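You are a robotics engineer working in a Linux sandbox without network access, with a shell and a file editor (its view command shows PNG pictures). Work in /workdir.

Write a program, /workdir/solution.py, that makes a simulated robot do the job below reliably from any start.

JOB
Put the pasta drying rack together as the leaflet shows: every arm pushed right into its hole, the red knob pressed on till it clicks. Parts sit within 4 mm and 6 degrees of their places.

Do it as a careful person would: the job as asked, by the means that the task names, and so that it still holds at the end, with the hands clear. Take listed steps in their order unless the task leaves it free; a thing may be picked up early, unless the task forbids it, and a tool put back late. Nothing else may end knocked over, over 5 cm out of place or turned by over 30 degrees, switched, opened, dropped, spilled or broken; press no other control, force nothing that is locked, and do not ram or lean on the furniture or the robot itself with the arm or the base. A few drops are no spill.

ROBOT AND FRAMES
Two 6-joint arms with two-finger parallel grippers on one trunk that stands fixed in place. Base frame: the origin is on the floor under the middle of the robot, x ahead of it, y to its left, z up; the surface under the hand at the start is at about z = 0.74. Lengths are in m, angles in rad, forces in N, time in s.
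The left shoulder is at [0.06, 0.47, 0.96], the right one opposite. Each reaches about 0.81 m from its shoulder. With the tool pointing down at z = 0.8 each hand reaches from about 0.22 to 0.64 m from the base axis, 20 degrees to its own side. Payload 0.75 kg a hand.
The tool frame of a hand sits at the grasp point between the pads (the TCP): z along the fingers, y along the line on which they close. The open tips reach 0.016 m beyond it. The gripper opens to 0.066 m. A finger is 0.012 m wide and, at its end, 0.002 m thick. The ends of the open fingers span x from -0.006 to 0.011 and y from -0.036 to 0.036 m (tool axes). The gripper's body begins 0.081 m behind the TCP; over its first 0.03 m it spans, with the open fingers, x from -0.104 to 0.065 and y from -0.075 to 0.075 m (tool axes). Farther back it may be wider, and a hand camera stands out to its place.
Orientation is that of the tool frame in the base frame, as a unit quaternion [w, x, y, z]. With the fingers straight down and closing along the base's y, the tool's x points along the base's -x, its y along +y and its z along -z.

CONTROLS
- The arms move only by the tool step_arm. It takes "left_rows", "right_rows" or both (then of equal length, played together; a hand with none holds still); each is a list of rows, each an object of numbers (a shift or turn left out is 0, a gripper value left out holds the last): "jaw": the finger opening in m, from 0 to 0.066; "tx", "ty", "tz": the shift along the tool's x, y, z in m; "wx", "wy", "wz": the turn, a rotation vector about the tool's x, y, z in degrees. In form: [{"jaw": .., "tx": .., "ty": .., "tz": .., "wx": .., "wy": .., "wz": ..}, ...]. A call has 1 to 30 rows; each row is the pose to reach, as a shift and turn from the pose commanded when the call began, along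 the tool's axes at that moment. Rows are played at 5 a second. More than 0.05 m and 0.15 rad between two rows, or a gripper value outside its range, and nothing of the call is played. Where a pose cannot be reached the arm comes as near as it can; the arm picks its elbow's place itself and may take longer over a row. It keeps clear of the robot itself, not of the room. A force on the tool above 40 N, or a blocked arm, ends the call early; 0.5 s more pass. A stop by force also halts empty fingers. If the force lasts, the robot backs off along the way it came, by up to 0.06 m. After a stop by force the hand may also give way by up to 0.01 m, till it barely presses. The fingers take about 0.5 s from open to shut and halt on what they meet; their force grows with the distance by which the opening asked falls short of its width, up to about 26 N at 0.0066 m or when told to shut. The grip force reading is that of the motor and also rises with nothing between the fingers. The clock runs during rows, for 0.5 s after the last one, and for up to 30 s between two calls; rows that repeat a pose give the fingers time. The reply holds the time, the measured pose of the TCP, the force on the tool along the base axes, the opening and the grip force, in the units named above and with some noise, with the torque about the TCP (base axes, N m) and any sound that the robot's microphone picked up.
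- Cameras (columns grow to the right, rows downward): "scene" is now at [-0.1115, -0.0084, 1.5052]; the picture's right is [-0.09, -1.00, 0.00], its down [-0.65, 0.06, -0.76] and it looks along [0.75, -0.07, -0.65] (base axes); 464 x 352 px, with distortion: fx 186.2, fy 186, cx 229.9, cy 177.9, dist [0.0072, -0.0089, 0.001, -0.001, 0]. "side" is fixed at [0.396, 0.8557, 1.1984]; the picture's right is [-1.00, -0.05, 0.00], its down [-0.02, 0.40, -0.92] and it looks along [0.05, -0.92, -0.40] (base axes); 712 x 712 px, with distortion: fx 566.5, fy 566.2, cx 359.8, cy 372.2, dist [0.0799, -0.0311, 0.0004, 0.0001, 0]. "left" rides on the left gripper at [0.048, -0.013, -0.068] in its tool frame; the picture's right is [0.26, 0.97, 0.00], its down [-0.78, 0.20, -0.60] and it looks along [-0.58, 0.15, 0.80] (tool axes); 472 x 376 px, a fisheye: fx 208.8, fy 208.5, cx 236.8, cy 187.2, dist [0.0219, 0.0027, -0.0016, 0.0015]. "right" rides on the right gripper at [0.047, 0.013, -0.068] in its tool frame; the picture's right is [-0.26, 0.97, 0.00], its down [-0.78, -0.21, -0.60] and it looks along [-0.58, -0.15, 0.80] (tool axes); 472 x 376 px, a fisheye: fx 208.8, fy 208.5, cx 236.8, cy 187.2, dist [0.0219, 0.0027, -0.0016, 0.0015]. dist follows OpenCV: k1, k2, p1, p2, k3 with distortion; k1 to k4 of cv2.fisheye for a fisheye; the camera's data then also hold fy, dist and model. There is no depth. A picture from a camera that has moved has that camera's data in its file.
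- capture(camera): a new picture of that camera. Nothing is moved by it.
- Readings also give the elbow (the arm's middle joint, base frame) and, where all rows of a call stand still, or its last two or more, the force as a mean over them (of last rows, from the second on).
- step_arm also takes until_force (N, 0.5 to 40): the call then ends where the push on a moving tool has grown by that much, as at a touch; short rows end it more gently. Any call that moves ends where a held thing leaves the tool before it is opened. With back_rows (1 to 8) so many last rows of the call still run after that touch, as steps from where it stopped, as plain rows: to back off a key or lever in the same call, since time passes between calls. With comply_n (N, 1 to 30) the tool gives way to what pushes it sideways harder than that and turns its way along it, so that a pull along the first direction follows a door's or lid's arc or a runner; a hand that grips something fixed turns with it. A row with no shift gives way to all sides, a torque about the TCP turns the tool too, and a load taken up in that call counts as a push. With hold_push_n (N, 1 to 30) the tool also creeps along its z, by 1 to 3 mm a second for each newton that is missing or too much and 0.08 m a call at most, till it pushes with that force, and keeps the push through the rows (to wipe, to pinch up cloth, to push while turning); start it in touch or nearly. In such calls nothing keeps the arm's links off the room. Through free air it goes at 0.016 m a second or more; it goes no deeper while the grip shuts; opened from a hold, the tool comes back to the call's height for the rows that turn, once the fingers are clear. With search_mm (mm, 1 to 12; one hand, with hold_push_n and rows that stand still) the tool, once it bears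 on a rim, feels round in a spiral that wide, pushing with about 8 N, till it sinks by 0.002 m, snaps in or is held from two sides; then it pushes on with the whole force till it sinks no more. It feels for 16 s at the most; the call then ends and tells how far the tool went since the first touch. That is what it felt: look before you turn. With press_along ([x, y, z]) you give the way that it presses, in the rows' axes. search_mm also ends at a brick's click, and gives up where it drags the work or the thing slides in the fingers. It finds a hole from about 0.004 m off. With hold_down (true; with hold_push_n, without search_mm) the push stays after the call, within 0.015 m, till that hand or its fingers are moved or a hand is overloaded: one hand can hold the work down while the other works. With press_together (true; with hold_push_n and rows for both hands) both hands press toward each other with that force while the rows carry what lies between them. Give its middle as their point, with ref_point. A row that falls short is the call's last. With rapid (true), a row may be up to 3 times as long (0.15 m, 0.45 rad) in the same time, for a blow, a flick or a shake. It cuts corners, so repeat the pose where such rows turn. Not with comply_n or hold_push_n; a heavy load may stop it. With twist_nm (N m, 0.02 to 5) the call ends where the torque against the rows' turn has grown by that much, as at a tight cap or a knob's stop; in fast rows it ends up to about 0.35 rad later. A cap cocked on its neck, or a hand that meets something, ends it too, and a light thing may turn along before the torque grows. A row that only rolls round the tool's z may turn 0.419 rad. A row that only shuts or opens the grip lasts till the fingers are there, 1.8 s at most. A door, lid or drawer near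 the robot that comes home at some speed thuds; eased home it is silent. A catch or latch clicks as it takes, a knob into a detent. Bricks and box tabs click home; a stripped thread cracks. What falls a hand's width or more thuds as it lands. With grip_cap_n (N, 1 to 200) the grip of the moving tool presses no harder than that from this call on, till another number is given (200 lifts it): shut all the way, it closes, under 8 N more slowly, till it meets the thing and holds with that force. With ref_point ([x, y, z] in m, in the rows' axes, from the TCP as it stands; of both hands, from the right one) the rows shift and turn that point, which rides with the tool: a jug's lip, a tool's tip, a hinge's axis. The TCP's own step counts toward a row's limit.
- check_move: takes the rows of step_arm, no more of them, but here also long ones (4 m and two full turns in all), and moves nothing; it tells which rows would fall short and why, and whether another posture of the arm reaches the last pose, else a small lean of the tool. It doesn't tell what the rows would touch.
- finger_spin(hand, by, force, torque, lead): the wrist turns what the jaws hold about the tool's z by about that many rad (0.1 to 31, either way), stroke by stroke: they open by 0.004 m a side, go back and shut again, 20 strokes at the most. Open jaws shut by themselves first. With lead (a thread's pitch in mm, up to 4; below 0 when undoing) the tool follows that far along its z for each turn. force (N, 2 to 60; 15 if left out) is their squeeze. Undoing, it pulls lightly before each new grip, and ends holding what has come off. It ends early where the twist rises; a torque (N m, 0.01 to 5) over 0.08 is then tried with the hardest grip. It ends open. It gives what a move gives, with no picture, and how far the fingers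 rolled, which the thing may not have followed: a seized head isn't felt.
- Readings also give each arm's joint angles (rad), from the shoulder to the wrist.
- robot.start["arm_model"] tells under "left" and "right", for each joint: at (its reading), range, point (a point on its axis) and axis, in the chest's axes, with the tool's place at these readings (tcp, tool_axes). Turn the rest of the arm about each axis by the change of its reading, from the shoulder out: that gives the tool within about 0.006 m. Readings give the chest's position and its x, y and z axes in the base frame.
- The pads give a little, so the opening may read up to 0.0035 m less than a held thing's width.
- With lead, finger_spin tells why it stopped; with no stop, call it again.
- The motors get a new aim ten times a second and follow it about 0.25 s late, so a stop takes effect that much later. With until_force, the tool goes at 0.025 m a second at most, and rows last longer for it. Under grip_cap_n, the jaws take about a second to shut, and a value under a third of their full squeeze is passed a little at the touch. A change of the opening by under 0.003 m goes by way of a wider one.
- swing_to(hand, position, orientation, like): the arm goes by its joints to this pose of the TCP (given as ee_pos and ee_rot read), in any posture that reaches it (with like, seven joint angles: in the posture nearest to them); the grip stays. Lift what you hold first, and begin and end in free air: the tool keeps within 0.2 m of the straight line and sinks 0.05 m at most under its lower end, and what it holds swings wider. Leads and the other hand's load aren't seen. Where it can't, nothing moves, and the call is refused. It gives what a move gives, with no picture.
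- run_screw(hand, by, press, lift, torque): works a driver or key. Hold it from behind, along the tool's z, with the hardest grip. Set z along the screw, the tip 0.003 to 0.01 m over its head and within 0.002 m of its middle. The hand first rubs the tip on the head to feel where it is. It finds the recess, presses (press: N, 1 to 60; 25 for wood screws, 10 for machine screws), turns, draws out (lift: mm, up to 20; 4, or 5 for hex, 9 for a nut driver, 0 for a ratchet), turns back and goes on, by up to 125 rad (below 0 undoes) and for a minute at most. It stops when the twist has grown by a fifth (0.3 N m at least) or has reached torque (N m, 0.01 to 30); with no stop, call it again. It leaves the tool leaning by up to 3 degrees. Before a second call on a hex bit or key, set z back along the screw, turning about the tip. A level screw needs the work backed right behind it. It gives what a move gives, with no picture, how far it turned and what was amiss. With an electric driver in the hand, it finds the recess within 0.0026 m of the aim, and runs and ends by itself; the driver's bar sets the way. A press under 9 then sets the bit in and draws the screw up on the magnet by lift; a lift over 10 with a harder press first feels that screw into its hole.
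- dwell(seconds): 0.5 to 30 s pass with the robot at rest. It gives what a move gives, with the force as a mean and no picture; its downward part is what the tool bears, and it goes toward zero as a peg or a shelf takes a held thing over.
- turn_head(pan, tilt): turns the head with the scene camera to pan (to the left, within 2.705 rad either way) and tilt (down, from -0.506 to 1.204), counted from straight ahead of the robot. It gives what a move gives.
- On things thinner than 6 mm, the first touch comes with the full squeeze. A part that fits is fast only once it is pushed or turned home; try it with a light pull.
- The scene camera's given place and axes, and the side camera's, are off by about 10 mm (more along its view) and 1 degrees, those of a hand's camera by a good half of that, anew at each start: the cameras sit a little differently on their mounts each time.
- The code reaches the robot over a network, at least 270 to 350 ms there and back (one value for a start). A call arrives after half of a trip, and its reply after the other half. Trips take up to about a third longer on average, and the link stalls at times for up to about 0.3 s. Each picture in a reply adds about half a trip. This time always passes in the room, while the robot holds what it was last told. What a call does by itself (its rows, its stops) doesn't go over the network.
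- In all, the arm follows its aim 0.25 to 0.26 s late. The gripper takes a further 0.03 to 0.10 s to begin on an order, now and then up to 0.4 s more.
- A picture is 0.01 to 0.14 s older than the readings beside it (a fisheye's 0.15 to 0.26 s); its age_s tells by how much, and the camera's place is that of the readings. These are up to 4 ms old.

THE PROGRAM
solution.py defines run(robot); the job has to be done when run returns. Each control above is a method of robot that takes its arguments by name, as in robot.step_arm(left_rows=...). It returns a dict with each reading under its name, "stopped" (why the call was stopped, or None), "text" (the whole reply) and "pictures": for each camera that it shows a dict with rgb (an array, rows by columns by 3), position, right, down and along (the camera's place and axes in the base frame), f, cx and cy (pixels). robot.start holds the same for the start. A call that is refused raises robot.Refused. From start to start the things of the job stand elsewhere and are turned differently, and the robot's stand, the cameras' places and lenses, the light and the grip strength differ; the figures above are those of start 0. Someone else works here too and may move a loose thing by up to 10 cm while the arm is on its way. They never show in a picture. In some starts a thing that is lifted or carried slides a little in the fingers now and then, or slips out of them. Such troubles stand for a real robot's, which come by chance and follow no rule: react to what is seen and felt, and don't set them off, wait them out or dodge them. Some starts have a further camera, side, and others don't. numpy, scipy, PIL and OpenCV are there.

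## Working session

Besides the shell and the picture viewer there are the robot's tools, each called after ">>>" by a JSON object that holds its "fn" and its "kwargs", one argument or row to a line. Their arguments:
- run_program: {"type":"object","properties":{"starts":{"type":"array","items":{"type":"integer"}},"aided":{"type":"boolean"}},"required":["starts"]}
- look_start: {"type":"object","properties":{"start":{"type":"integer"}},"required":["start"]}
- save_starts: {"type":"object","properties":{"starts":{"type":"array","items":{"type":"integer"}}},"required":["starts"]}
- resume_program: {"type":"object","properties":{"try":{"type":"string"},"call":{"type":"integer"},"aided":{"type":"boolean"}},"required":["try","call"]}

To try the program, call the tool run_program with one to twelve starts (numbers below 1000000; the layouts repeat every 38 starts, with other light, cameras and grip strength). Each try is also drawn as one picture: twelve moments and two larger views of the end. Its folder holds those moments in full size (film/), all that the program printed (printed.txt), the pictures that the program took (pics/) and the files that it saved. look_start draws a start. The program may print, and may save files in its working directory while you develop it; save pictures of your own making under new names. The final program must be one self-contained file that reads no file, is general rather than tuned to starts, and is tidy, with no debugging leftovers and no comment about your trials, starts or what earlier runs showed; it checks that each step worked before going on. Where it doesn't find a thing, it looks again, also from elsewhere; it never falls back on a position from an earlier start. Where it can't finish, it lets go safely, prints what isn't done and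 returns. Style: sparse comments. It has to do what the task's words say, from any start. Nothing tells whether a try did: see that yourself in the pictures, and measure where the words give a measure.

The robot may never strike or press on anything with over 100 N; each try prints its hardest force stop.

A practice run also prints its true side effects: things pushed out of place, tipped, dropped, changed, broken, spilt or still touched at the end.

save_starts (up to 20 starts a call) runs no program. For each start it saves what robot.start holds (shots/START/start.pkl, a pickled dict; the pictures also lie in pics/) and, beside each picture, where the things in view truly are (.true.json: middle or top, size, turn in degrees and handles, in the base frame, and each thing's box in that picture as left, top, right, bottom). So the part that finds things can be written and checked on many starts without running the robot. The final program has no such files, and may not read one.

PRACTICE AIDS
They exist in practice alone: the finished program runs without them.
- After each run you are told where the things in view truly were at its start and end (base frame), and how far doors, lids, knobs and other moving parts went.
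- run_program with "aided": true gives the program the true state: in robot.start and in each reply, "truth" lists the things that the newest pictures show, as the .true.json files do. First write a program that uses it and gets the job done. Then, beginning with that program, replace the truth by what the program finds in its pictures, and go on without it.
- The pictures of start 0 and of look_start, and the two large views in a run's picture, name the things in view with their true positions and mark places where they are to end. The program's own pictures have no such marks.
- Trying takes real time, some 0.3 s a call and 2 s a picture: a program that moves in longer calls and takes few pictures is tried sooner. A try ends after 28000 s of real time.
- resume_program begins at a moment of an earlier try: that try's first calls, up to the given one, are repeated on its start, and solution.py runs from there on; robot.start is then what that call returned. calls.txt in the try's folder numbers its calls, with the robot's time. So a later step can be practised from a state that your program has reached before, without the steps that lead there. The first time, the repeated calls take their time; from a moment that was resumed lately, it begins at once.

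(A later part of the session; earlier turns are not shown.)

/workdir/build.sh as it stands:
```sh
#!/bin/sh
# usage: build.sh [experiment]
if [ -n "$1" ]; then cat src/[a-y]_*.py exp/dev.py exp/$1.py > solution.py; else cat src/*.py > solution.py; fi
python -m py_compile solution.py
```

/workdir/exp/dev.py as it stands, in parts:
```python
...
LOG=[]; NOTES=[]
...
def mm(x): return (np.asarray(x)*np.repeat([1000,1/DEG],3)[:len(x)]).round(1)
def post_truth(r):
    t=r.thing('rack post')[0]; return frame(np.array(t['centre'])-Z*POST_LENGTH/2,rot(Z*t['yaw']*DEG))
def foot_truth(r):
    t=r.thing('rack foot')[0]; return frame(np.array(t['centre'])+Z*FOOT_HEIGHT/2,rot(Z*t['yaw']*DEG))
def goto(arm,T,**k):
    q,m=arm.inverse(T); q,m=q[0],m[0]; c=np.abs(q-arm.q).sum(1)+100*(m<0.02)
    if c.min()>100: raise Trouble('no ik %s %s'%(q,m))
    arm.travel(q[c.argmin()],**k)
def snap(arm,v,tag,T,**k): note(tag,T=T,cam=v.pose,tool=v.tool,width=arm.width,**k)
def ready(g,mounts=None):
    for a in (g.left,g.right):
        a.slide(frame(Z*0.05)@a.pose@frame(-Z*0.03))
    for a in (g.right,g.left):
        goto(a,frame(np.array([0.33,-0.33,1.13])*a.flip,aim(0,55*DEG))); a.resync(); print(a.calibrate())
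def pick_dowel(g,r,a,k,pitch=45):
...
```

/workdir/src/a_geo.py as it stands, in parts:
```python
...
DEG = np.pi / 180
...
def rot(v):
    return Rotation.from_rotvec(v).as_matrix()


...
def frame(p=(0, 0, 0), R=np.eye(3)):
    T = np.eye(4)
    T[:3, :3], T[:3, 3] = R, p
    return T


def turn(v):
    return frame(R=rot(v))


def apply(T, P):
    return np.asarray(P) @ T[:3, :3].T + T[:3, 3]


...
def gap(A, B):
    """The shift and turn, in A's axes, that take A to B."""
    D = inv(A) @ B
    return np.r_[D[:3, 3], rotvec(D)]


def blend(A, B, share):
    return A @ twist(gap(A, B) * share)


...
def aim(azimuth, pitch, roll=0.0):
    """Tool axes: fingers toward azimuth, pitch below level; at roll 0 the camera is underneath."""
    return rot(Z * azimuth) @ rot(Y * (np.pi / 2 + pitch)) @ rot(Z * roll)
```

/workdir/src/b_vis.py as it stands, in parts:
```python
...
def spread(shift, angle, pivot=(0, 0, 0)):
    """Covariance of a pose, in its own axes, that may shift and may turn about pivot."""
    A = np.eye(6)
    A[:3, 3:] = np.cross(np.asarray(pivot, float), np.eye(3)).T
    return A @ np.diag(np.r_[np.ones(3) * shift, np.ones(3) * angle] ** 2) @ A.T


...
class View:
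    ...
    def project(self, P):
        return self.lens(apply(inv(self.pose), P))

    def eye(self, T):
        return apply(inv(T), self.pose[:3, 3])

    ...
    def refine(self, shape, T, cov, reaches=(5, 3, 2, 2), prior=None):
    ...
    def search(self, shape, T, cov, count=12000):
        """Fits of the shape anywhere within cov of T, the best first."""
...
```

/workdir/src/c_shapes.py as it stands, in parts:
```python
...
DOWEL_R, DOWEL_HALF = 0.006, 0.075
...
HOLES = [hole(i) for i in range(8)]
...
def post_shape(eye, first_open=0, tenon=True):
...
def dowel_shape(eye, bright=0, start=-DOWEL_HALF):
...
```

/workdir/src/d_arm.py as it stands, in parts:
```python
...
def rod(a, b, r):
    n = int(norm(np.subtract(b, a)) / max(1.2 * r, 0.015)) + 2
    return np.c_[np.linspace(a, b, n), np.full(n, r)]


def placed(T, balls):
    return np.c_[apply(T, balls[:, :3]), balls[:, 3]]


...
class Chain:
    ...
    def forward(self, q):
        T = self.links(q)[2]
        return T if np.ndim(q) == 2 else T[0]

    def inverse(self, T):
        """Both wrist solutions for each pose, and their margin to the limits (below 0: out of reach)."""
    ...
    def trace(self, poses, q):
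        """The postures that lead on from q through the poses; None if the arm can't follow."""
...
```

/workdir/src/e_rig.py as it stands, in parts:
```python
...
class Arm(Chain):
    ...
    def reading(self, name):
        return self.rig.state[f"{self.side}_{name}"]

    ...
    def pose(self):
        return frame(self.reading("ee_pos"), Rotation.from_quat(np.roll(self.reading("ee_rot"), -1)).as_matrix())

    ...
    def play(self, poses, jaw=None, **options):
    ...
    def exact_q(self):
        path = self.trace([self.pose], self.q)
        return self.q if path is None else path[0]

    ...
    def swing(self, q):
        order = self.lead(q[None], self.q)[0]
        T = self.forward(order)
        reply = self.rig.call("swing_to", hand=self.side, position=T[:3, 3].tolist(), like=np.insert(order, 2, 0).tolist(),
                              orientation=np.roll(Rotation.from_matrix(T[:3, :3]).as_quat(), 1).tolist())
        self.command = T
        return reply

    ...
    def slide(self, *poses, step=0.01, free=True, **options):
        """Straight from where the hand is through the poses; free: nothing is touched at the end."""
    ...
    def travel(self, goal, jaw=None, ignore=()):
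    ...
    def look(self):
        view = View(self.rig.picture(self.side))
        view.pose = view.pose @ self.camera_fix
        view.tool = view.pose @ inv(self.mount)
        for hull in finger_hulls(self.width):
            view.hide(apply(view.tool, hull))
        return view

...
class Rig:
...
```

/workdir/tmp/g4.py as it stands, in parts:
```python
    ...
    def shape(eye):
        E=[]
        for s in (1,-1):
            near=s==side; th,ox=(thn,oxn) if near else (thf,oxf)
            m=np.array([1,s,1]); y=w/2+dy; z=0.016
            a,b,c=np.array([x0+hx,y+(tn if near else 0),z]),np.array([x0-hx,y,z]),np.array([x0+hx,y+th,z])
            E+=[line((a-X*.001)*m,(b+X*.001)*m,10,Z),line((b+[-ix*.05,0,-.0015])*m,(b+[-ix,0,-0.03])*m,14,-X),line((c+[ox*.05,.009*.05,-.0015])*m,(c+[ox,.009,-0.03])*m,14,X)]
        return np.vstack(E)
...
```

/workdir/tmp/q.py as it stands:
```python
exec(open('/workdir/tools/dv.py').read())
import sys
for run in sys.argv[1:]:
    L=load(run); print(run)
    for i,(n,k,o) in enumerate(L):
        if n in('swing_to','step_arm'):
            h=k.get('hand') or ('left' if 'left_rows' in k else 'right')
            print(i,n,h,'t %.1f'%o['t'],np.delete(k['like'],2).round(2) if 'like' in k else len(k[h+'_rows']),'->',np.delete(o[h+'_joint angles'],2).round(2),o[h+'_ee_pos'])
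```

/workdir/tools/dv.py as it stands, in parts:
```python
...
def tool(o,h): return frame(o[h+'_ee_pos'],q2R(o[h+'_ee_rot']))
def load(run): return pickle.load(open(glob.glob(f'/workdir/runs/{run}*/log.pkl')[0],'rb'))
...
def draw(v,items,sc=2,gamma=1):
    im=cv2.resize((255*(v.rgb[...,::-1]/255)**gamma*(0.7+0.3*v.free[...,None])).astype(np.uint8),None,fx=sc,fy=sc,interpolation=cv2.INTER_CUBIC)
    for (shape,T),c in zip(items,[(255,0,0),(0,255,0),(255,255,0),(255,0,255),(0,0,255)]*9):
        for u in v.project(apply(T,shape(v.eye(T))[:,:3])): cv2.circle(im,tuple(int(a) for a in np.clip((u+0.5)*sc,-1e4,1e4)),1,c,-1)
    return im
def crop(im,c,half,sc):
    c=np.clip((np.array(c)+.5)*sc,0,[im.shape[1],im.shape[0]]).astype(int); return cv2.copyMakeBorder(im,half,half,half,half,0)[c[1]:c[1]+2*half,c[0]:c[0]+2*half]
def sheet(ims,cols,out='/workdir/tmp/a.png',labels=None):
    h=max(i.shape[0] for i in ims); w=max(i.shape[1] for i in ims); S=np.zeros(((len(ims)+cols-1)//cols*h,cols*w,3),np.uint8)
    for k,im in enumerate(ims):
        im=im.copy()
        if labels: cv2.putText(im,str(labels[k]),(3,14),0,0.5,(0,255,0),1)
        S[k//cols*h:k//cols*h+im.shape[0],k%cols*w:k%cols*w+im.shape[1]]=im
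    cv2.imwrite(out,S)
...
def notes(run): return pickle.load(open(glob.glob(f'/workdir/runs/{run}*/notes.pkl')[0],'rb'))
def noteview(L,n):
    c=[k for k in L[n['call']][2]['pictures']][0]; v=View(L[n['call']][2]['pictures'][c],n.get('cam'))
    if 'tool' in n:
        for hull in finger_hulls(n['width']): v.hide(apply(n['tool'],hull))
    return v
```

>>> {"fn": "resume_program", "kwargs": {
  "try": "014_start30",
  "call": 49,
  "aided": true
}}

```text
start 30: the program ran to its end; ended at 166 s after 71 calls; force stops 0; side effects: rack arm5 is still touched; picture: runs/022_start30/film.png
truly, at the start (base frame, m): rack foot middle [0.433, 0.023, 0.753], turned -39.0 degrees; rack post middle [0.514, 0.197, 0.862], turned 94.0 degrees; drying arm middle [0.349, 0.33, 0.77], turned -90.0 degrees; drying arm middle [0.375, -0.248, 0.77], turned -97.0 degrees; drying arm middle [0.397, 0.33, 0.77], turned -90.0 degrees; drying arm middle [0.423, -0.253, 0.77], turned -97.0 degrees; drying arm middle [0.445, 0.33, 0.77], turned -90.0 degrees; drying arm middle [0.471, -0.259, 0.77], turned -97.0 degrees; drying arm middle [0.493, 0.33, 0.77], turned -90.0 degrees; drying arm middle [0.518, -0.264, 0.77], turned -97.0 degrees; top knob middle [0.623, -0.289, 0.773], turned 30.0 degrees; drying board middle [0.475, 0.33, 0.756], turned -90.0 degrees; drying board middle [0.498, -0.262, 0.754], turned -97.0 degrees
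truly, at the end (base frame, m): rack foot middle [0.436, 0.005, 0.753], turned -39.0 degrees; rack post middle [0.436, 0.005, 0.867], turned 51.0 degrees; drying arm middle [0.349, 0.33, 0.77], turned -90.0 degrees; drying arm middle [0.375, -0.248, 0.77], turned -97.0 degrees; drying arm middle [0.332, 0.124, 0.746], turned -59.0 degrees; drying arm middle [0.423, -0.253, 0.77], turned -97.0 degrees; drying arm middle [0.419, 0.28, 1.179], turned 6.0 degrees; drying arm middle [0.471, -0.259, 0.77], turned -97.0 degrees; drying arm middle [0.493, 0.33, 0.77], turned -90.0 degrees; drying arm middle [0.518, -0.264, 0.77], turned -97.0 degrees; top knob middle [0.623, -0.289, 0.773], turned 30.0 degrees; drying board middle [0.475, 0.33, 0.756], turned -90.0 degrees; drying board middle [0.498, -0.262, 0.754], turned -97.0 degrees
.78 0.72 0.86] [-1.7  7.4 -6.5] [ 1.   4.3 -3.2] [ 0.7  4.4 -2.5 -1.   0.1] [-11.4, 8.8, -0.9] [([0.433, 0.023, 0.753], -38.0, 0)]
40 [0.64 0.81 0.71 0.93] [ 2.   8.3 -5.2] [5.1 5.  3.7] [ 4.8  3.3  3.1  0.1 -2.1] [-11.1, 8.5, 0.2] [([0.433, 0.023, 0.753], -38.0, 0)]
43 [0.63 0.8  0.74 0.93] [ 2.2  9.5 -6.4] [ 6.1  6.2 -0.2] [ 5.3  5.2 -0.2  1.  -4.4] [-13.1, 10.8, 1.9] [([0.433, 0.021, 0.753], -38.0, 0)]
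46 [0.61 0.86 0.75 0.9 ] [ 4.1  9.8 -5.6] [ 7.7  6.7 -1.6] [ 6.7  6.6 -1.1  0.6 -6.2] [-11.9, 11.2, 2.7] [([0.435, 0.015, 0.753], -39.0, 0)]
49 [0.68 0.87 0.78 0.91] [11.1  7.4  3. ] [12.7  7.8  6.2] [12.1  6.2  5.4 -2.1 -5.2] [-6.1, 9.0, 3.9] [([0.436, 0.012, 0.753], -39.0, 0)]
52 [0.67 0.88 0.8  0.87] [13.6  9.9  4.4] [15.1 10.6  8.3] [14.7  8.4  7.2 -3.2 -4.3] [-13.4, 12.6, -0.1] [([0.436, 0.005, 0.753], -39.0, 0)]
[([0.436, 0.005, 0.753], -39.0, 0, [0.74, 0.766]), ([0.436, 0.005, 0.867], 51.0, 0, [0.745, 0.99]), ([0.846, 0.006, 0.873], -94.0, 0, [0.74, 1.005])]
dowel 0.89 [-0.1  1.4 -1.7  0.3  0.3  0.2]
dowel 0.81 [-0.5 -0.6  0.1  0.   0.2 -0.1]
width 0.0098 [-0.9 -0.   1.5 -0.   0.  -0.3]
REFUSED swing_to it found no way there; nothing moved
Traceback (most recent call last):
  File "solution.py", line 675, in call
    reply = getattr(self.robot, name)(**arguments)
  File "solution.py", line 708, in g
    try: o=f(**k)
           ~^^^^^
Refused: it found no way there; nothing moved

During handling of the above exception, another exception occurred:

Traceback (most recent call last):
  File "solution.py", line 717, in run
    try: main(Logged(robot))
         ~~~~^^^^^^^^^^^^^^^
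  File "solution.py", line 768, in main
    rho=best[1]; L.travel(best[2]); H=HOLES[i]@turn(Z*rho*DEG); print('rho',rho,best[2])
                 ~~~~~~~~^^^^^^^^^
  File "solution.py", line 638, in travel
    if self.swing(q)["stopped"]:
       ~~~~~~~~~~^^^
  File "solution.py", line 597, in swing
    reply = self.rig.call("swing_to", hand=self.side, position=T[:3, 3].tolist(), like=np.insert(order, 2, 0).tolist(),
  File "solution.py", line 677, in call
    raise Trouble(f"{name} was refused: {refusal}")
<run_path>.Trouble: swing_to was refused: it found no way there; nothing moved
```

```bash
cd /workdir && head -20 runs/022*/printed.txt | cut -c1-200; cat > tmp/g7.py <<'E'
exec(open('/workdir/tools/dv.py').read())
run=sys.argv[1]; L=load(run); N=notes(run); calls=sorted(set(n['call'] for n in N if n['tag']=='held'))[int(sys.argv[2]):int(sys.argv[3])]
ims=[]
for c in calls:
    ns=[n for n in N if n['call']==c]; v=noteview(L,ns[0])
    P=[n['T'] for n in ns if n['tag']=='post'][0]; D=[n['T'] for n in ns if n['tag']=='held'][0]
    im=draw(v,[(lambda e:post_shape(e,0,False),P),(lambda e:dowel_shape(e,0,0.01),D)],3)
    ims.append(crop(im,v.project(apply(D,Z*.075)),220,3))
sheet(ims,4,labels=calls)
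E
python tmp/g7.py 022 0 12
```

```text
True
True
dowel 0.91 [-0.2  1.2 -1.9  0.3  0.5  0.2]
dowel 0.87 [-0.5 -0.5  0.5  0.1  0.6 -0.1]
width 0.0104 [-0.5 -0.2  1.4  0.1 -0.2 -0.2]
rho -40 [0.5121 0.5576 1.2246 0.5719 1.5603 2.5818]
25 [0.68 0.95 0.72 0.92] [  3.2   6.2 -37.9] [  4.7   4.8 -34.2] [  4.5   4.3 -34.2  -2.1   0.4] [-10.1, 6.0, -2.0] [([0.433, 0.023, 0.753], -38.0, 0)]
28 [0.73 0.79 0.72 0.94] [ -2.    3.1 -19. ] [ -0.1   1.9 -15.2] [ -0.4   1.  -15.3  -0.2   0.4] [-13.2, 8.0, -1.4] [([0.433, 0.023, 0.753], -38.0, 0)]
31 [0.68 0.83 0.72 0.92] [ -4.2   4.3 -17.3] [ -1.7   1.2 -10.2] [ -1.8   0.2 -10.3   1.8  -0.2] [-6.3, 4.1, 0.1] [([0.433, 0.023, 0.753], -38.0, 0)]
34 [0.72 0.82 0.73 0.92] [ -6.1   3.6 -19.9] [ -2.6   0.1 -10.7] [ -2.8  -1.3 -10.9   0.5  -0.1] [15.7, -9.6, -0.1] [([0.433, 0.023, 0.753], -38.0, 0)]
37 [0.6  0.78 0.72 0.86] [-1.7  7.4 -6.5] [ 1.   4.3 -3.2] [ 0.7  4.4 -2.5 -1.   0.1] [-11.4, 8.8, -0.9] [([0.433, 0.023, 0.753], -38.0, 0)]
40 [0.64 0.81 0.71 0.93] [ 2.   8.3 -5.2] [5.1 5.  3.7] [ 4.8  3.3  3.1  0.1 -2.1] [-11.1, 8.5, 0.2] [([0.433, 0.023, 0.753], -38.0, 0)]
43 [0.63 0.8  0.74 0.93] [ 2.2  9.5 -6.4] [ 6.1  6.2 -0.2] [ 5.3  5.2 -0.2  1.  -4.4] [-13.1, 10.8, 1.9] [([0.433, 0.021, 0.753], -38.0, 0)]
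46 [0.61 0.86 0.75 0.9 ] [ 4.1  9.8 -5.6] [ 7.7  6.7 -1.6] [ 6.7  6.6 -1.1  0.6 -6.2] [-11.9, 11.2, 2.7] [([0.435, 0.015, 0.753], -39.0, 0)]
49 [0.68 0.87 0.78 0.91] [11.1  7.4  3. ] [12.7  7.8  6.2] [12.1  6.2  5.4 -2.1 -5.2] [-6.1, 9.0, 3.9] [([0.436, 0.012, 0.753], -39.0, 0)]
52 [0.67 0.88 0.8  0.87] [13.6  9.9  4.4] [15.1 10.6  8.3] [14.7  8.4  7.2 -3.2 -4.3] [-13.4, 12.6, -0.1] [([0.436, 0.005, 0.753], -39.0, 0)]
[([0.436, 0.005, 0.753], -39.0, 0, [0.74, 0.766]), ([0.436, 0.005, 0.867], 51.0, 0, [0.745, 0.99]), ([0.846, 0.006, 0.873], -94.0, 0, [0.74, 1.005])]
dowel 0.89 [-0.1  1.4 -1.7  0.3  0.3  0.2]
dowel 0.81 [-0.5 -0.6  0.1  0.   0.2 -0.1]
width 0.0098 [-0.9 -0.   1.5 -0.   0.  -0.3]
```

View /workdir/tmp/a.png

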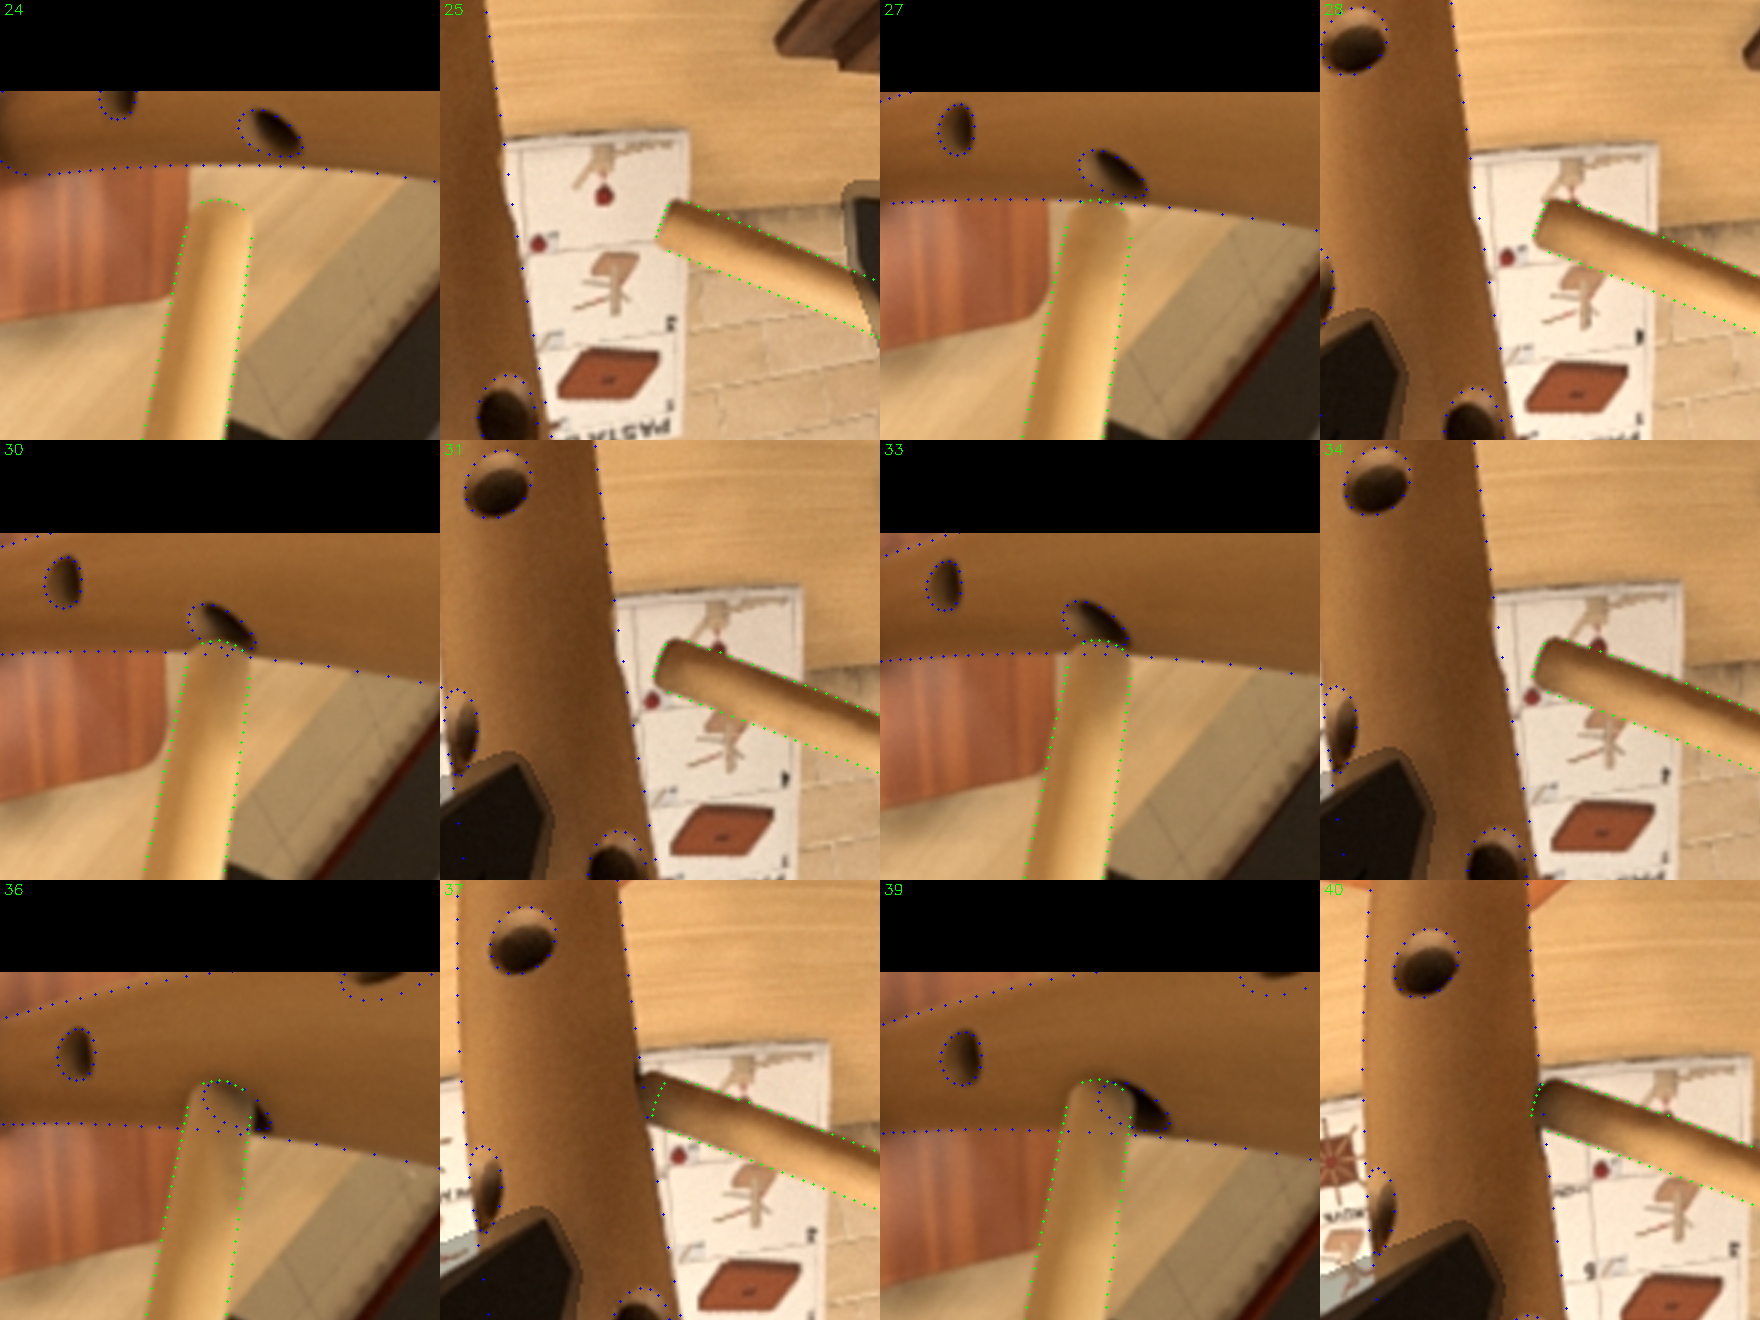

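```bash
cd /workdir && cat > tmp/g8.py <<'E'
exec(open('/workdir/tools/dv.py').read())
run=sys.argv[1]; L=load(run); N=notes(run); calls=sorted(set(n['call'] for n in N if n['tag']=='held'))
i=int(sys.argv[2])
last=None
for c in calls:
    ns=[n for n in N if n['call']==c]; th=L[c][2]['truth']; camn=list(L[c][2]['pictures'])[0]
    P=[n['T'] for n in ns if n['tag']=='post'][0]; D=[n['T'] for n in ns if n['tag']=='held'][0]
    tp=[t for t in th if t['name']=='rack post'][0]; td=[t for t in th if t['name']=='drying arm' and t['centre'][2]>0.8]
    Pt=frame(np.array(tp['centre'])-Z*.1225,rot(Z*tp['yaw']*DEG)); H=Pt@HOLES[i]
    o=[l[2] for l in L[:c+1] if 'left_ee_pos' in l[2]][-1]
    tl=tool(o,'left')
    print(c,camn[0],'est mid',(apply(inv(P@HOLES[i]),D[:3,3])*1000).round(1),'true mid',[((apply(inv(H),t['centre'])*1000).round(1),t['yaw'],t['tilt']) for t in td],'tcp',(apply(inv(H),tl[:3,3])*1000).round(1),'post-in-cam',(apply(inv(H),apply(P,HOLES[i][:3,3]))*1000).round(1))
E
python tmp/g8.py 022 3; python tmp/q.py 022 | sed -n 18,34p
```

```text
24 l est mid [   3.     3.7 -112.8] true mid [(array([   3.8,    2.2, -109.3]), -81.0, 41)] tcp [   4.4    0.8 -118.3] post-in-cam [-1.7 -1.8  0.8]
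25 r est mid [   4.3    1.5 -109.2] true mid [(array([   3.8,    2.2, -109.3]), -81.0, 41)] tcp [   4.4    0.8 -118.3] post-in-cam [-2.4  4.2  6.5]
27 l est mid [ -1.6   2.2 -93.9] true mid [(array([ -1.4,   1.9, -90.3]), -83.0, 41)] tcp [ -0.1   0.7 -99.2] post-in-cam [-0.8 -2.   2.2]
28 r est mid [ -0.8   0.4 -90.2] true mid [(array([ -1.4,   1.9, -90.3]), -83.0, 41)] tcp [ -0.1   0.7 -99.2] post-in-cam [-2.4  4.4  6.6]
30 l est mid [ -1.7   4.9 -92.3] true mid [(array([ -3. ,   1.3, -85.5]), -84.0, 41)] tcp [ -2.1   0.1 -94.7] post-in-cam [ 1.7 -5.4  7.1]
31 r est mid [ -2.    0.6 -85.2] true mid [(array([ -3. ,   1.3, -85.5]), -84.0, 41)] tcp [ -2.1   0.1 -94.7] post-in-cam [-2.1  4.3  6.6]
33 l est mid [ -3.9   2.5 -94.9] true mid [(array([ -4.2,  -1.8, -85.5]), -82.0, 39)] tcp [ -3.   -3.2 -94.9] post-in-cam [ 3.8 -6.5 10.1]
34 r est mid [ -2.9  -2.1 -85.7] true mid [(array([ -4.1,  -2.8, -85.6]), -82.0, 39)] tcp [ -3.   -3.2 -94.9] post-in-cam [-2.1  4.2  6.6]
36 l est mid [ -0.3   5.6 -81.5] true mid [(array([ -0.6,   1.2, -73.7]), -82.0, 39)] tcp [  0.3  -0.2 -82.2] post-in-cam [ 3.5 -7.   9.8]
37 r est mid [  0.2   1.1 -78.1] true mid [(array([ -1.1,   1.1, -72.8]), -82.0, 39)] tcp [  0.3  -0.2 -82.2] post-in-cam [-2.3  4.4  6.6]
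39 l est mid [  6.8   7.  -80. ] true mid [(array([  2.3,   2.1, -70.7]), -82.0, 39)] tcp [  3.3   0.7 -80.3] post-in-cam [ 2.5 -6.3  9.5]
40 r est mid [  7.4   2.5 -71.2] true mid [(array([  2.4,   1.1, -70.8]), -82.0, 39)] tcp [  3.4  -0.3 -80.4] post-in-cam [-3.2  3.8  7.6]
42 l est mid [ 11.    8.1 -80.8] true mid [(array([  3.6,   3.2, -70.9]), -83.0, 39)] tcp [  4.8   2.  -80. ] post-in-cam [ 1.7 -7.5  9.9]
43 r est mid [ 10.9   4.6 -75. ] true mid [(array([  3.6,   3.2, -70.9]), -83.0, 39)] tcp [  4.8   2.  -80. ] post-in-cam [-3.7  3.8  7.9]
45 l est mid [ 14.4   8.8 -79.9] true mid [(array([  7.6,   4. , -71.9]), -84.0, 38)] tcp [  8.6   2.5 -80.1] post-in-cam [ 1.4 -7.2  9.1]
46 r est mid [ 15.    5.3 -76.3] true mid [(array([  7.6,   4. , -71.9]), -84.0, 38)] tcp [  8.6   2.5 -80.1] post-in-cam [-3.4  4.3  7.6]
48 l est mid [ 17.5   5.5 -71.7] true mid [(array([ 13.3,   4.1, -69.7]), -82.0, 37)] tcp [ 14.1   3.4 -78.8] post-in-cam [-1.9 -2.2  2.5]
49 r est mid [ 20.3   6.1 -68.4] true mid [(array([ 13.3,   4.1, -69.7]), -82.0, 37)] tcp [ 14.1   3.4 -78.8] post-in-cam [-3.3  4.3  7.9]
51 l est mid [ 20.    5.  -70.1] true mid [(array([ 14.5,   5. , -67.8]), -81.0, 38)] tcp [ 15.8   3.5 -76.4] post-in-cam [-2.3 -2.1  1.1]
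52 r est mid [ 21.    6.1 -66.4] true mid [(array([ 14.5,   5. , -67.8]), -81.0, 38)] tcp [ 15.8   3.5 -76.4] post-in-cam [-3.1  3.8  8.1]
22 swing_to right t 101.3 [ 1.31  0.43  1.51 -1.08  0.87  1.57] -> [ 1.31  0.44  1.52 -1.06  0.87  1.56] [0.33, 0.0282, 0.978]
23 swing_to right t 102.5 [ 1.23  0.57  1.39 -1.1   0.79  1.55] -> [ 1.22  0.57  1.41 -1.1   0.79  1.55] [0.3798, 0.0426, 0.9435]
26 step_arm left t 106.5 2 -> [0.54 0.63 1.12 0.56 1.59 2.59] [0.4208, 0.1282, 0.9473]
29 step_arm left t 109.8 1 -> [0.55 0.64 1.1  0.56 1.59 2.59] [0.4208, 0.1232, 0.9468]
32 step_arm left t 113.0 1 -> [0.56 0.61 1.15 0.54 1.54 2.59] [0.4176, 0.1225, 0.9477]
35 step_arm left t 117.0 4 -> [0.58 0.64 1.12 0.53 1.53 2.6 ] [0.4217, 0.1136, 0.9385]
38 step_arm left t 120.5 2 -> [0.58 0.66 1.1  0.53 1.53 2.61] [0.4226, 0.1096, 0.9359]
41 step_arm left t 124.1 2 -> [0.58 0.67 1.08 0.53 1.53 2.61] [0.4258, 0.1072, 0.9345]
44 step_arm left t 127.9 3 -> [0.59 0.69 1.05 0.53 1.53 2.62] [0.4287, 0.1024, 0.9312]
47 step_arm left t 131.9 4 -> [0.59 0.7  1.05 0.53 1.52 2.64] [0.4294, 0.1011, 0.9258]
50 step_arm left t 136.0 5 -> [0.6  0.72 1.02 0.52 1.52 2.66] [0.4307, 0.0929, 0.9231]
53 step_arm left t 139.4 1 -> [0.6  0.72 1.01 0.52 1.52 2.66] [0.4308, 0.0927, 0.9231]
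54 step_arm left t 140.9 2 -> [0.6  0.72 1.01 0.52 1.52 2.66] [0.4311, 0.0927, 0.9233]
55 step_arm left t 142.8 5 -> [0.56 0.73 0.86 0.52 1.67 2.69] [0.4496, 0.1104, 0.9652]
59 swing_to left t 145.9 [0.33 0.45 1.05 0.58 1.61 2.2 ] -> [0.33 0.48 1.05 0.57 1.61 2.2 ] [0.4878, 0.2096, 1.0422]
60 swing_to left t 148.0 [-0.14  0.53  1.94  0.94  1.05  0.79] -> [-0.13  0.54  1.93  0.94  1.06  0.79] [0.4471, 0.3808, 0.8103]
61 step_arm left t 149.7 2 -> [-0.13  0.54  1.93  0.94  1.06  0.79] [0.447, 0.3807, 0.8101]
```

```bash
cd /workdir && cat > exp/e14.py <<'E'
def main(r):
    g=Rig(r); L,R=g.left,g.right
    R.swing(np.array([-0.3,-0.6,1.5,0,1.0,0]))
    q0=np.array([0.56,0.4,1.15,0.54,1.54,2.59]); L.swing(q0)
    A=L.forward(q0); d=A[:3,:3]@np.array([0.7,0,0.7]); B=frame(d*0.012)@A
    def show(tag,T): print(tag,((L.exact_q()-L.trace([T],q0)[0])*1000).round(1),((L.pose[:3,3]-T[:3,3])*1000).round(1))
    print(((L.trace([B],q0)[0]-q0)*1000).round(0))
    for k in range(5):
        L.play([frame(-d*0.02)@A]); L.play([A]); show('A',A); L.play([B]); show('   B',B)
    for k in range(3): L.play([B]); show('still',B)
    for k in range(3): r.dwell(seconds=2); g.state=LOG[-1][2]; show('dwell',B)
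    for k in range(4):
        L.play([frame(-d*0.02)@A]); L.play([A]); L.play([blend(A,B,t) for t in np.arange(1,9)/8]); show('slowB',B)
    for k in range(4):
        L.play([frame(-d*0.02)@A,A,B]); show('oneB',B)
    for k in range(12):
        T=frame(d*0.0005*(k+1))@B; L.play([T]); show('tiny',T)
E
./build.sh e14
```

```text
(no output)
```

>>> {"fn": "run_program", "kwargs": {
  "starts": [30],
  "aided": true
}}

```text
start 30: the program ran to its end; ended at 74 s after 51 calls; force stops 0; side effects: none; picture: runs/023_start30/film.png
truly, at the start (base frame, m): rack foot middle [0.433, 0.023, 0.753], turned -39.0 degrees; rack post middle [0.514, 0.197, 0.862], turned 94.0 degrees; drying arm middle [0.349, 0.33, 0.77], turned -90.0 degrees; drying arm middle [0.375, -0.248, 0.77], turned -97.0 degrees; drying arm middle [0.397, 0.33, 0.77], turned -90.0 degrees; drying arm middle [0.423, -0.253, 0.77], turned -97.0 degrees; drying arm middle [0.445, 0.33, 0.77], turned -90.0 degrees; drying arm middle [0.471, -0.259, 0.77], turned -97.0 degrees; drying arm middle [0.493, 0.33, 0.77], turned -90.0 degrees; drying arm middle [0.518, -0.264, 0.77], turned -97.0 degrees; top knob middle [0.623, -0.289, 0.773], turned 30.0 degrees; drying board middle [0.475, 0.33, 0.756], turned -90.0 degrees; drying board middle [0.498, -0.262, 0.754], turned -97.0 degrees
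truly, at the end (base frame, m): rack foot middle [0.433, 0.023, 0.753], turned -39.0 degrees; rack post middle [0.514, 0.197, 0.862], turned 94.0 degrees; drying arm middle [0.349, 0.33, 0.77], turned -90.0 degrees; drying arm middle [0.375, -0.248, 0.77], turned -97.0 degrees; drying arm middle [0.397, 0.33, 0.77], turned -90.0 degrees; drying arm middle [0.423, -0.253, 0.77], turned -97.0 degrees; drying arm middle [0.445, 0.33, 0.77], turned -90.0 degrees; drying arm middle [0.471, -0.259, 0.77], turned -97.0 degrees; drying arm middle [0.493, 0.33, 0.77], turned -90.0 degrees; drying arm middle [0.518, -0.264, 0.77], turned -97.0 degrees; top knob middle [0.623, -0.289, 0.773], turned 30.0 degrees; drying board middle [0.475, 0.33, 0.756], turned -90.0 degrees
[ 17.  30. -33.  -1.  -6.  16.]
A [-1.8  8.5 11.1 -3.7  3.8 -1.9] [-0.7  2.2 -7.9]
   B [-2.9 10.   9.1 -3.3  4.8 -2.7] [-0.1  2.4 -8.1]
A [-1.4 -1.8 27.3 -5.6 -3.5 -5.1] [-2.5  3.5 -8.1]
   B [-0.6  1.3 22.1 -5.3 -2.  -3.3] [-2.   2.7 -8. ]
A [-0.6  3.4 17.5 -5.7  2.1 -1.6] [-1.9  2.7 -7.6]
   B [-0.6  4.4 14.9 -5.1  1.1  0.4] [-1.3  2.2 -7.3]
A [-2.4  5.  11.9 -5.7  6.4 -1.1] [-1.1  3.2 -6.7]
   B [-0.8  3.6 12.4 -5.4  6.4  0.8] [-1.8  2.7 -6.2]
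A [-3.8  6.8 10.1 -5.7  7.1 -2.2] [-0.4  3.5 -7. ]
   B [-1.6  5.9 13.3 -5.3  4.1 -1.6] [-1.1  2.7 -7.6]
still [-1.4  9.2  8.9 -5.1  2.6  0.3] [-0.1  1.9 -7.8]
still [-1.4  9.7  8.  -5.1  2.8  0.5] [ 0.   1.8 -7.8]
still [-1.3 10.3  6.8 -5.1  3.4  0.9] [ 0.1  1.7 -7.7]
dwell [-0.3  9.7  7.  -7.6  1.1  2.5] [ 0.3  1.5 -7.7]
dwell [-0.9 11.4  4.7 -5.4  2.6 -0.4] [ 0.5  1.3 -7.6]
dwell [-0.8 12.5  2.8 -5.5  3.2  0. ] [ 0.7  1.1 -7.6]
slowB [ 0.5 -2.4 23.6 -7.5 -3.3  0.9] [-2.4  2.8 -6.9]
slowB [-2.  -1.8 24.9 -5.  -3.4 -3.3] [-1.9  3.4 -7.3]
slowB [-0.5  2.7 15.2 -7.6  0.1  1.8] [-1.1  2.5 -6.8]
slowB [-1.7  7.  14.7 -5.3 -1.9 -4. ] [-0.2  2.2 -8.5]
oneB [ 0.3  4.5 17.9 -5.3  0.3 -1.5] [-1.9  2.1 -8.3]
oneB [ 2.5  5.4 11.5 -5.5  4.   3.2] [-2.3  1.1 -6.8]
oneB [ 3.6  4.4 12.8 -5.5  3.2  4. ] [-2.8  0.8 -6.7]
oneB [ 1.  -4.3 24.  -7.3  0.4 -0.1] [-3.4  3.1 -6.1]
tiny [-1.  -0.  19.4 -5.1 -0.7 -0.5] [-1.8  2.8 -6.5]
tiny [-1.5 -0.2 20.  -5.1 -0.8 -1.2] [-1.7  3.  -6.6]
tiny [-1.3  3.4 16.8 -7.4  0.5  0.4] [-1.1  3.  -7.6]
tiny [-1.7  2.9 17.  -7.4  1.   0.2] [-1.   3.2 -7.4]
tiny [-3.   0.5 20.4 -5.4 -1.3 -2. ] [-1.   3.6 -7.1]
tiny [-3.6  0.4 20.1 -5.4 -0.5 -2.3] [-0.9  3.8 -7. ]
tiny [-1.1  2.  17.5 -7.4  1.   1. ] [-1.4  3.1 -7.2]
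tiny [-1.1  2.8 19.9 -5.4 -1.8 -0.8] [-1.4  2.7 -8.1]
tiny [-0.6  5.  13.  -7.5  0.1  1.6] [-0.6  2.3 -7.3]
tiny [-1.8  2.7 16.9 -5.5 -2.5 -0.8] [-0.6  2.6 -7.1]
tiny [-2.5  2.8 17.6 -5.4 -3.  -1.9] [-0.4  2.9 -7.4]
tiny [-1.1  7.9  9.8 -7.4  0.7  1.3] [ 0.1  2.1 -7.7]
```

```bash
cd /workdir && cat runs/023*/printed.txt | head -24
```

```text
[ 17.  30. -33.  -1.  -6.  16.]
A [-1.8  8.5 11.1 -3.7  3.8 -1.9] [-0.7  2.2 -7.9]
   B [-2.9 10.   9.1 -3.3  4.8 -2.7] [-0.1  2.4 -8.1]
A [-1.4 -1.8 27.3 -5.6 -3.5 -5.1] [-2.5  3.5 -8.1]
   B [-0.6  1.3 22.1 -5.3 -2.  -3.3] [-2.   2.7 -8. ]
A [-0.6  3.4 17.5 -5.7  2.1 -1.6] [-1.9  2.7 -7.6]
   B [-0.6  4.4 14.9 -5.1  1.1  0.4] [-1.3  2.2 -7.3]
A [-2.4  5.  11.9 -5.7  6.4 -1.1] [-1.1  3.2 -6.7]
   B [-0.8  3.6 12.4 -5.4  6.4  0.8] [-1.8  2.7 -6.2]
A [-3.8  6.8 10.1 -5.7  7.1 -2.2] [-0.4  3.5 -7. ]
   B [-1.6  5.9 13.3 -5.3  4.1 -1.6] [-1.1  2.7 -7.6]
still [-1.4  9.2  8.9 -5.1  2.6  0.3] [-0.1  1.9 -7.8]
still [-1.4  9.7  8.  -5.1  2.8  0.5] [ 0.   1.8 -7.8]
still [-1.3 10.3  6.8 -5.1  3.4  0.9] [ 0.1  1.7 -7.7]
dwell [-0.3  9.7  7.  -7.6  1.1  2.5] [ 0.3  1.5 -7.7]
dwell [-0.9 11.4  4.7 -5.4  2.6 -0.4] [ 0.5  1.3 -7.6]
dwell [-0.8 12.5  2.8 -5.5  3.2  0. ] [ 0.7  1.1 -7.6]
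slowB [ 0.5 -2.4 23.6 -7.5 -3.3  0.9] [-2.4  2.8 -6.9]
slowB [-2.  -1.8 24.9 -5.  -3.4 -3.3] [-1.9  3.4 -7.3]
slowB [-0.5  2.7 15.2 -7.6  0.1  1.8] [-1.1  2.5 -6.8]
slowB [-1.7  7.  14.7 -5.3 -1.9 -4. ] [-0.2  2.2 -8.5]
oneB [ 0.3  4.5 17.9 -5.3  0.3 -1.5] [-1.9  2.1 -8.3]
oneB [ 2.5  5.4 11.5 -5.5  4.   3.2] [-2.3  1.1 -6.8]
oneB [ 3.6  4.4 12.8 -5.5  3.2  4. ] [-2.8  0.8 -6.7]
```

```bash
cd /workdir && cat > exp/e15.py <<'E'
def main(r):
    g=Rig(r); L,R=g.left,g.right
    ready(g)
    P0=post_truth(r); F=foot_truth(r)
    g.bodies['post']=placed(P0,rod(Z*.02,Z*.23,.021))
    i,k,oaz=3,1,20
    inhand=pick_dowel(g,r,L,k); L.load=placed(inhand,rod(-Z*.07,Z*.07,.007)); P=P0; rho=-40
    H=P0@HOLES[i]; tipof=inhand@frame(Z*DOWEL_HALF)@turn(-Z*rho*DEG)
    L.travel(L.inverse(H@frame(-Z*0.035)@inv(tipof))[0][0,0])
    c=apply(H,-Z*0.025); goto(R,frame(c,aim(oaz*DEG,35*DEG))@frame([0,0,-0.065]))
    ds=lambda e:dowel_shape(e,0,0.01); sh=lambda e:post_shape(e,0,False)
    def see(wide=False):
        nonlocal P
        v=R.look(); p=v.search(sh,P,spread(0.008,0.04,Z*0.15))[0]; P=p.pose; snap(R,v,'post',P)
        D=P@inv(P0)@L.pose@tipof@frame(-Z*DOWEL_HALF)
        f=v.search(ds,D,spread([0.006,0.006,0.01],[0.05,0.05,0.01],Z*.075),4000)[0] if wide else v.refine(ds,D,spread(0.002,[0.02,0.02,0.01],Z*.075))
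        snap(R,v,'held',f.pose); rel=inv(P@HOLES[i])@f.pose@frame(Z*DOWEL_HALF)
        print(len(LOG)-1,'%.2f %.2f'%(p.share,f.share),'seen',mm(gap(np.eye(4),rel))[:5],'read',mm(gap(H,L.pose@tipof))[:5],L.reading('wrist_force'),[(t['centre'],t['yaw'],t['tilt']) for t in r.truth if t['name']=='rack foot' or t['name']=='drying arm' and t['centre'][2]>.8])
        return inv(L.pose)@H@rel
    tipof=see(True); L.slide(H@frame(-Z*0.018)@inv(tipof)); tipof=see(); 
    def nudge(x,gain=0.8):
        e=apply(H,x)-(L.pose@tipof)[:3,3]; L.play([frame(e*gain)@L.command]); print('   ',mm(gap(H,L.pose@tipof))[:3])
    for _ in range(2):
        nudge([-0.001,0,-0.012]); tipof=blend(tipof,see(),0.5)
    for s in (-0.008,-0.005,-0.002,0.002,0.006): nudge([-0.001,0,s])
    see()
    for s in range(6):
        L.play([frame(H[:3,2]*0.005)@L.command]); see()
    r.capture(camera='side'); L.look()
E
./build.sh e15
```

```text
(no output)
```

>>> {"fn": "resume_program", "kwargs": {
  "try": "014_start30",
  "call": 49,
  "aided": true
}}

```text
start 30: the program ran to its end; ended at 130 s after 49 calls; force stops 0; side effects: rack arm3 is still touched; picture: runs/024_start30/film.png
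truly, at the start (base frame, m): rack foot middle [0.433, 0.023, 0.753], turned -39.0 degrees; rack post middle [0.514, 0.197, 0.862], turned 94.0 degrees; drying arm middle [0.349, 0.33, 0.77], turned -90.0 degrees; drying arm middle [0.375, -0.248, 0.77], turned -97.0 degrees; drying arm middle [0.397, 0.33, 0.77], turned -90.0 degrees; drying arm middle [0.423, -0.253, 0.77], turned -97.0 degrees; drying arm middle [0.445, 0.33, 0.77], turned -90.0 degrees; drying arm middle [0.471, -0.259, 0.77], turned -97.0 degrees; drying arm middle [0.493, 0.33, 0.77], turned -90.0 degrees; drying arm middle [0.518, -0.264, 0.77], turned -97.0 degrees; top knob middle [0.623, -0.289, 0.773], turned 30.0 degrees; drying board middle [0.475, 0.33, 0.756], turned -90.0 degrees; drying board middle [0.498, -0.262, 0.754], turned -97.0 degrees
truly, at the end (base frame, m): rack foot middle [0.444, 0.002, 0.753], turned -39.0 degrees; rack post middle [0.446, -0.004, 0.868], turned 51.0 degrees; drying arm middle [0.349, 0.33, 0.77], turned -90.0 degrees; drying arm middle [0.375, -0.248, 0.77], turned -97.0 degrees; drying arm middle [0.43, 0.078, 0.925], turned -76.0 degrees; drying arm middle [0.423, -0.253, 0.77], turned -97.0 degrees; drying arm middle [0.445, 0.33, 0.77], turned -90.0 degrees; drying arm middle [0.471, -0.259, 0.77], turned -97.0 degrees; drying arm middle [0.493, 0.33, 0.77], turned -90.0 degrees; drying arm middle [0.518, -0.264, 0.77], turned -97.0 degrees; top knob middle [0.623, -0.289, 0.773], turned 30.0 degrees; drying board middle [0.475, 0.33, 0.756], turned -90.0 degrees; drying board middle [0.498, -0.262, 0.754], turned -97.0 degrees; pasta rack leaflet middle [0.846, 0.006, 0.873], turned -94.0 degrees
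True
True
dowel 0.91 [-0.   1.3 -1.6  0.3  0.2  0.2]
dowel 0.83 [ 0.  -0.9 -0.1 -0.   0.3 -0.1]
width 0.0095 [-0.5 -1.1  0.6  0.4  0.1 -0.1]
23 0.72 0.96 seen [  5.2   3.5 -33.9   0.5   0.6] read [  5.3   1.  -34.9   0.3   0.7] [-8.9, 5.3, -1.1] [([0.433, 0.023, 0.753], -38.0, 0), ([0.423, 0.139, 0.949], -82.0, 33)]
25 0.71 0.93 seen [  2.2   0.6 -18.2   0.2   0.2] read [  2.4   0.3 -18.4   0.4   0.5] [-10.9, 7.5, 0.0] [([0.433, 0.023, 0.753], -38.0, 0), ([0.422, 0.124, 0.944], -82.0, 33)]
    [ -0.8  -0.5 -13.7]
27 0.72 0.93 seen [ -0.8  -0.2 -13.8  -0.1   0.2] read [ -0.8  -0.5 -13.7   0.1   0.2] [-12.3, 7.1, 0.1] [([0.433, 0.023, 0.753], -38.0, 0), ([0.421, 0.118, 0.944], -82.0, 34)]
    [ -0.9   0.  -13.4]
29 0.71 0.91 seen [ -0.9   0.4 -13.5  -0.1   0.2] read [ -0.9   0.  -13.4   0.    0.2] [-8.4, 6.8, 0.9] [([0.433, 0.023, 0.753], -38.0, 0), ([0.421, 0.118, 0.944], -82.0, 34)]
    [-0.8  1.  -8.9]
    [-1.4 -0.3 -5.8]
    [-0.2  0.1 -1.8]
    [-1.3  0.9  1.2]
    [-0.4  0.4  4.5]
35 0.72 0.84 seen [-0.1  1.4  2.9 -0.1 -0.3] read [-0.4  0.4  4.5 -0.  -0. ] [-11.8, 9.1, -0.5] [([0.433, 0.023, 0.753], -38.0, 0), ([0.424, 0.102, 0.935], -82.0, 34)]
37 0.76 0.21 seen [-1.5  0.4  7.9  0.2  0.4] read [-2.3  0.4  8.  -0.1 -0.4] [-11.1, 8.9, 1.4] [([0.433, 0.023, 0.753], -38.0, 0), ([0.424, 0.098, 0.934], -82.0, 33)]
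39 0.72 0.27 seen [-3.7  3.1 10.7  0.1 -0.5] read [-3.8  2.6 11.7 -0.1 -0.7] [-14.4, 10.7, 2.8] [([0.434, 0.021, 0.753], -38.0, 0), ([0.427, 0.096, 0.933], -82.0, 32)]
41 0.76 0.24 seen [-5.4  3.9 16.3 -0.3 -1.5] read [-5.3  4.2 16.1 -0.2 -1. ] [-11.1, 9.6, 3.9] [([0.437, 0.016, 0.753], -39.0, 0), ([0.429, 0.091, 0.932], -82.0, 31)]
43 0.81 0.16 seen [-5.3  4.4 21.   0.3  0.6] read [-6.   4.6 20.1 -0.  -1.1] [-12.4, 11.5, 5.9] [([0.439, 0.012, 0.753], -39.0, 0), ([0.43, 0.087, 0.931], -81.0, 29)]
45 0.76 0.22 seen [-6.8  4.  25.2 -0.1 -1.2] read [-6.1  4.  25.6 -0.1 -1.1] [-12.4, 11.0, 3.6] [([0.442, 0.006, 0.753], -39.0, 0), ([0.43, 0.083, 0.928], -78.0, 26)]
47 0.79 0.24 seen [-5.7  3.2 28.7  0.1 -0.7] read [-5.9  3.1 29.5  0.2 -1.1] [-12.7, 12.0, 5.9] [([0.444, 0.002, 0.753], -39.0, 0), ([0.43, 0.079, 0.926], -77.0, 23)]
```

```bash
cd /workdir && cat runs/024*/printed.txt | cut -c1-230 | head -16
```

```text
True
True
dowel 0.91 [-0.   1.3 -1.6  0.3  0.2  0.2]
dowel 0.83 [ 0.  -0.9 -0.1 -0.   0.3 -0.1]
width 0.0095 [-0.5 -1.1  0.6  0.4  0.1 -0.1]
23 0.72 0.96 seen [  5.2   3.5 -33.9   0.5   0.6] read [  5.3   1.  -34.9   0.3   0.7] [-8.9, 5.3, -1.1] [([0.433, 0.023, 0.753], -38.0, 0), ([0.423, 0.139, 0.949], -82.0, 33)]
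25 0.71 0.93 seen [  2.2   0.6 -18.2   0.2   0.2] read [  2.4   0.3 -18.4   0.4   0.5] [-10.9, 7.5, 0.0] [([0.433, 0.023, 0.753], -38.0, 0), ([0.422, 0.124, 0.944], -82.0, 33)]
    [ -0.8  -0.5 -13.7]
27 0.72 0.93 seen [ -0.8  -0.2 -13.8  -0.1   0.2] read [ -0.8  -0.5 -13.7   0.1   0.2] [-12.3, 7.1, 0.1] [([0.433, 0.023, 0.753], -38.0, 0), ([0.421, 0.118, 0.944], -82.0, 34)]
    [ -0.9   0.  -13.4]
29 0.71 0.91 seen [ -0.9   0.4 -13.5  -0.1   0.2] read [ -0.9   0.  -13.4   0.    0.2] [-8.4, 6.8, 0.9] [([0.433, 0.023, 0.753], -38.0, 0), ([0.421, 0.118, 0.944], -82.0, 34)]
    [-0.8  1.  -8.9]
    [-1.4 -0.3 -5.8]
    [-0.2  0.1 -1.8]
    [-1.3  0.9  1.2]
    [-0.4  0.4  4.5]
```

```bash
cd /workdir && python tmp/g7.py 024 3 11 && ls runs/024*/pics | tail -4 && python - <<'E'
import cv2,glob,numpy as np
a=cv2.imread('/workdir/tmp/a.png'); f=sorted(glob.glob('/workdir/runs/024*/pics/*left.png'))[-1]; s=sorted(glob.glob('/workdir/runs/024*/pics/*side.png'))[-1]
b=cv2.resize(cv2.imread(f)[:220,100:400],None,fx=2.5,fy=2.5,interpolation=cv2.INTER_CUBIC); c=cv2.resize(cv2.imread(s)[240:460,200:500],None,fx=2.5,fy=2.5,interpolation=cv2.INTER_CUBIC)
r=np.hstack([b,c]); r=cv2.copyMakeBorder(r,0,0,0,a.shape[1]-r.shape[1],0); cv2.imwrite('/workdir/tmp/a.png',np.vstack([a,r]))
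E
```

```text
120_side.json
120_side.png
121_left.json
121_left.png
```

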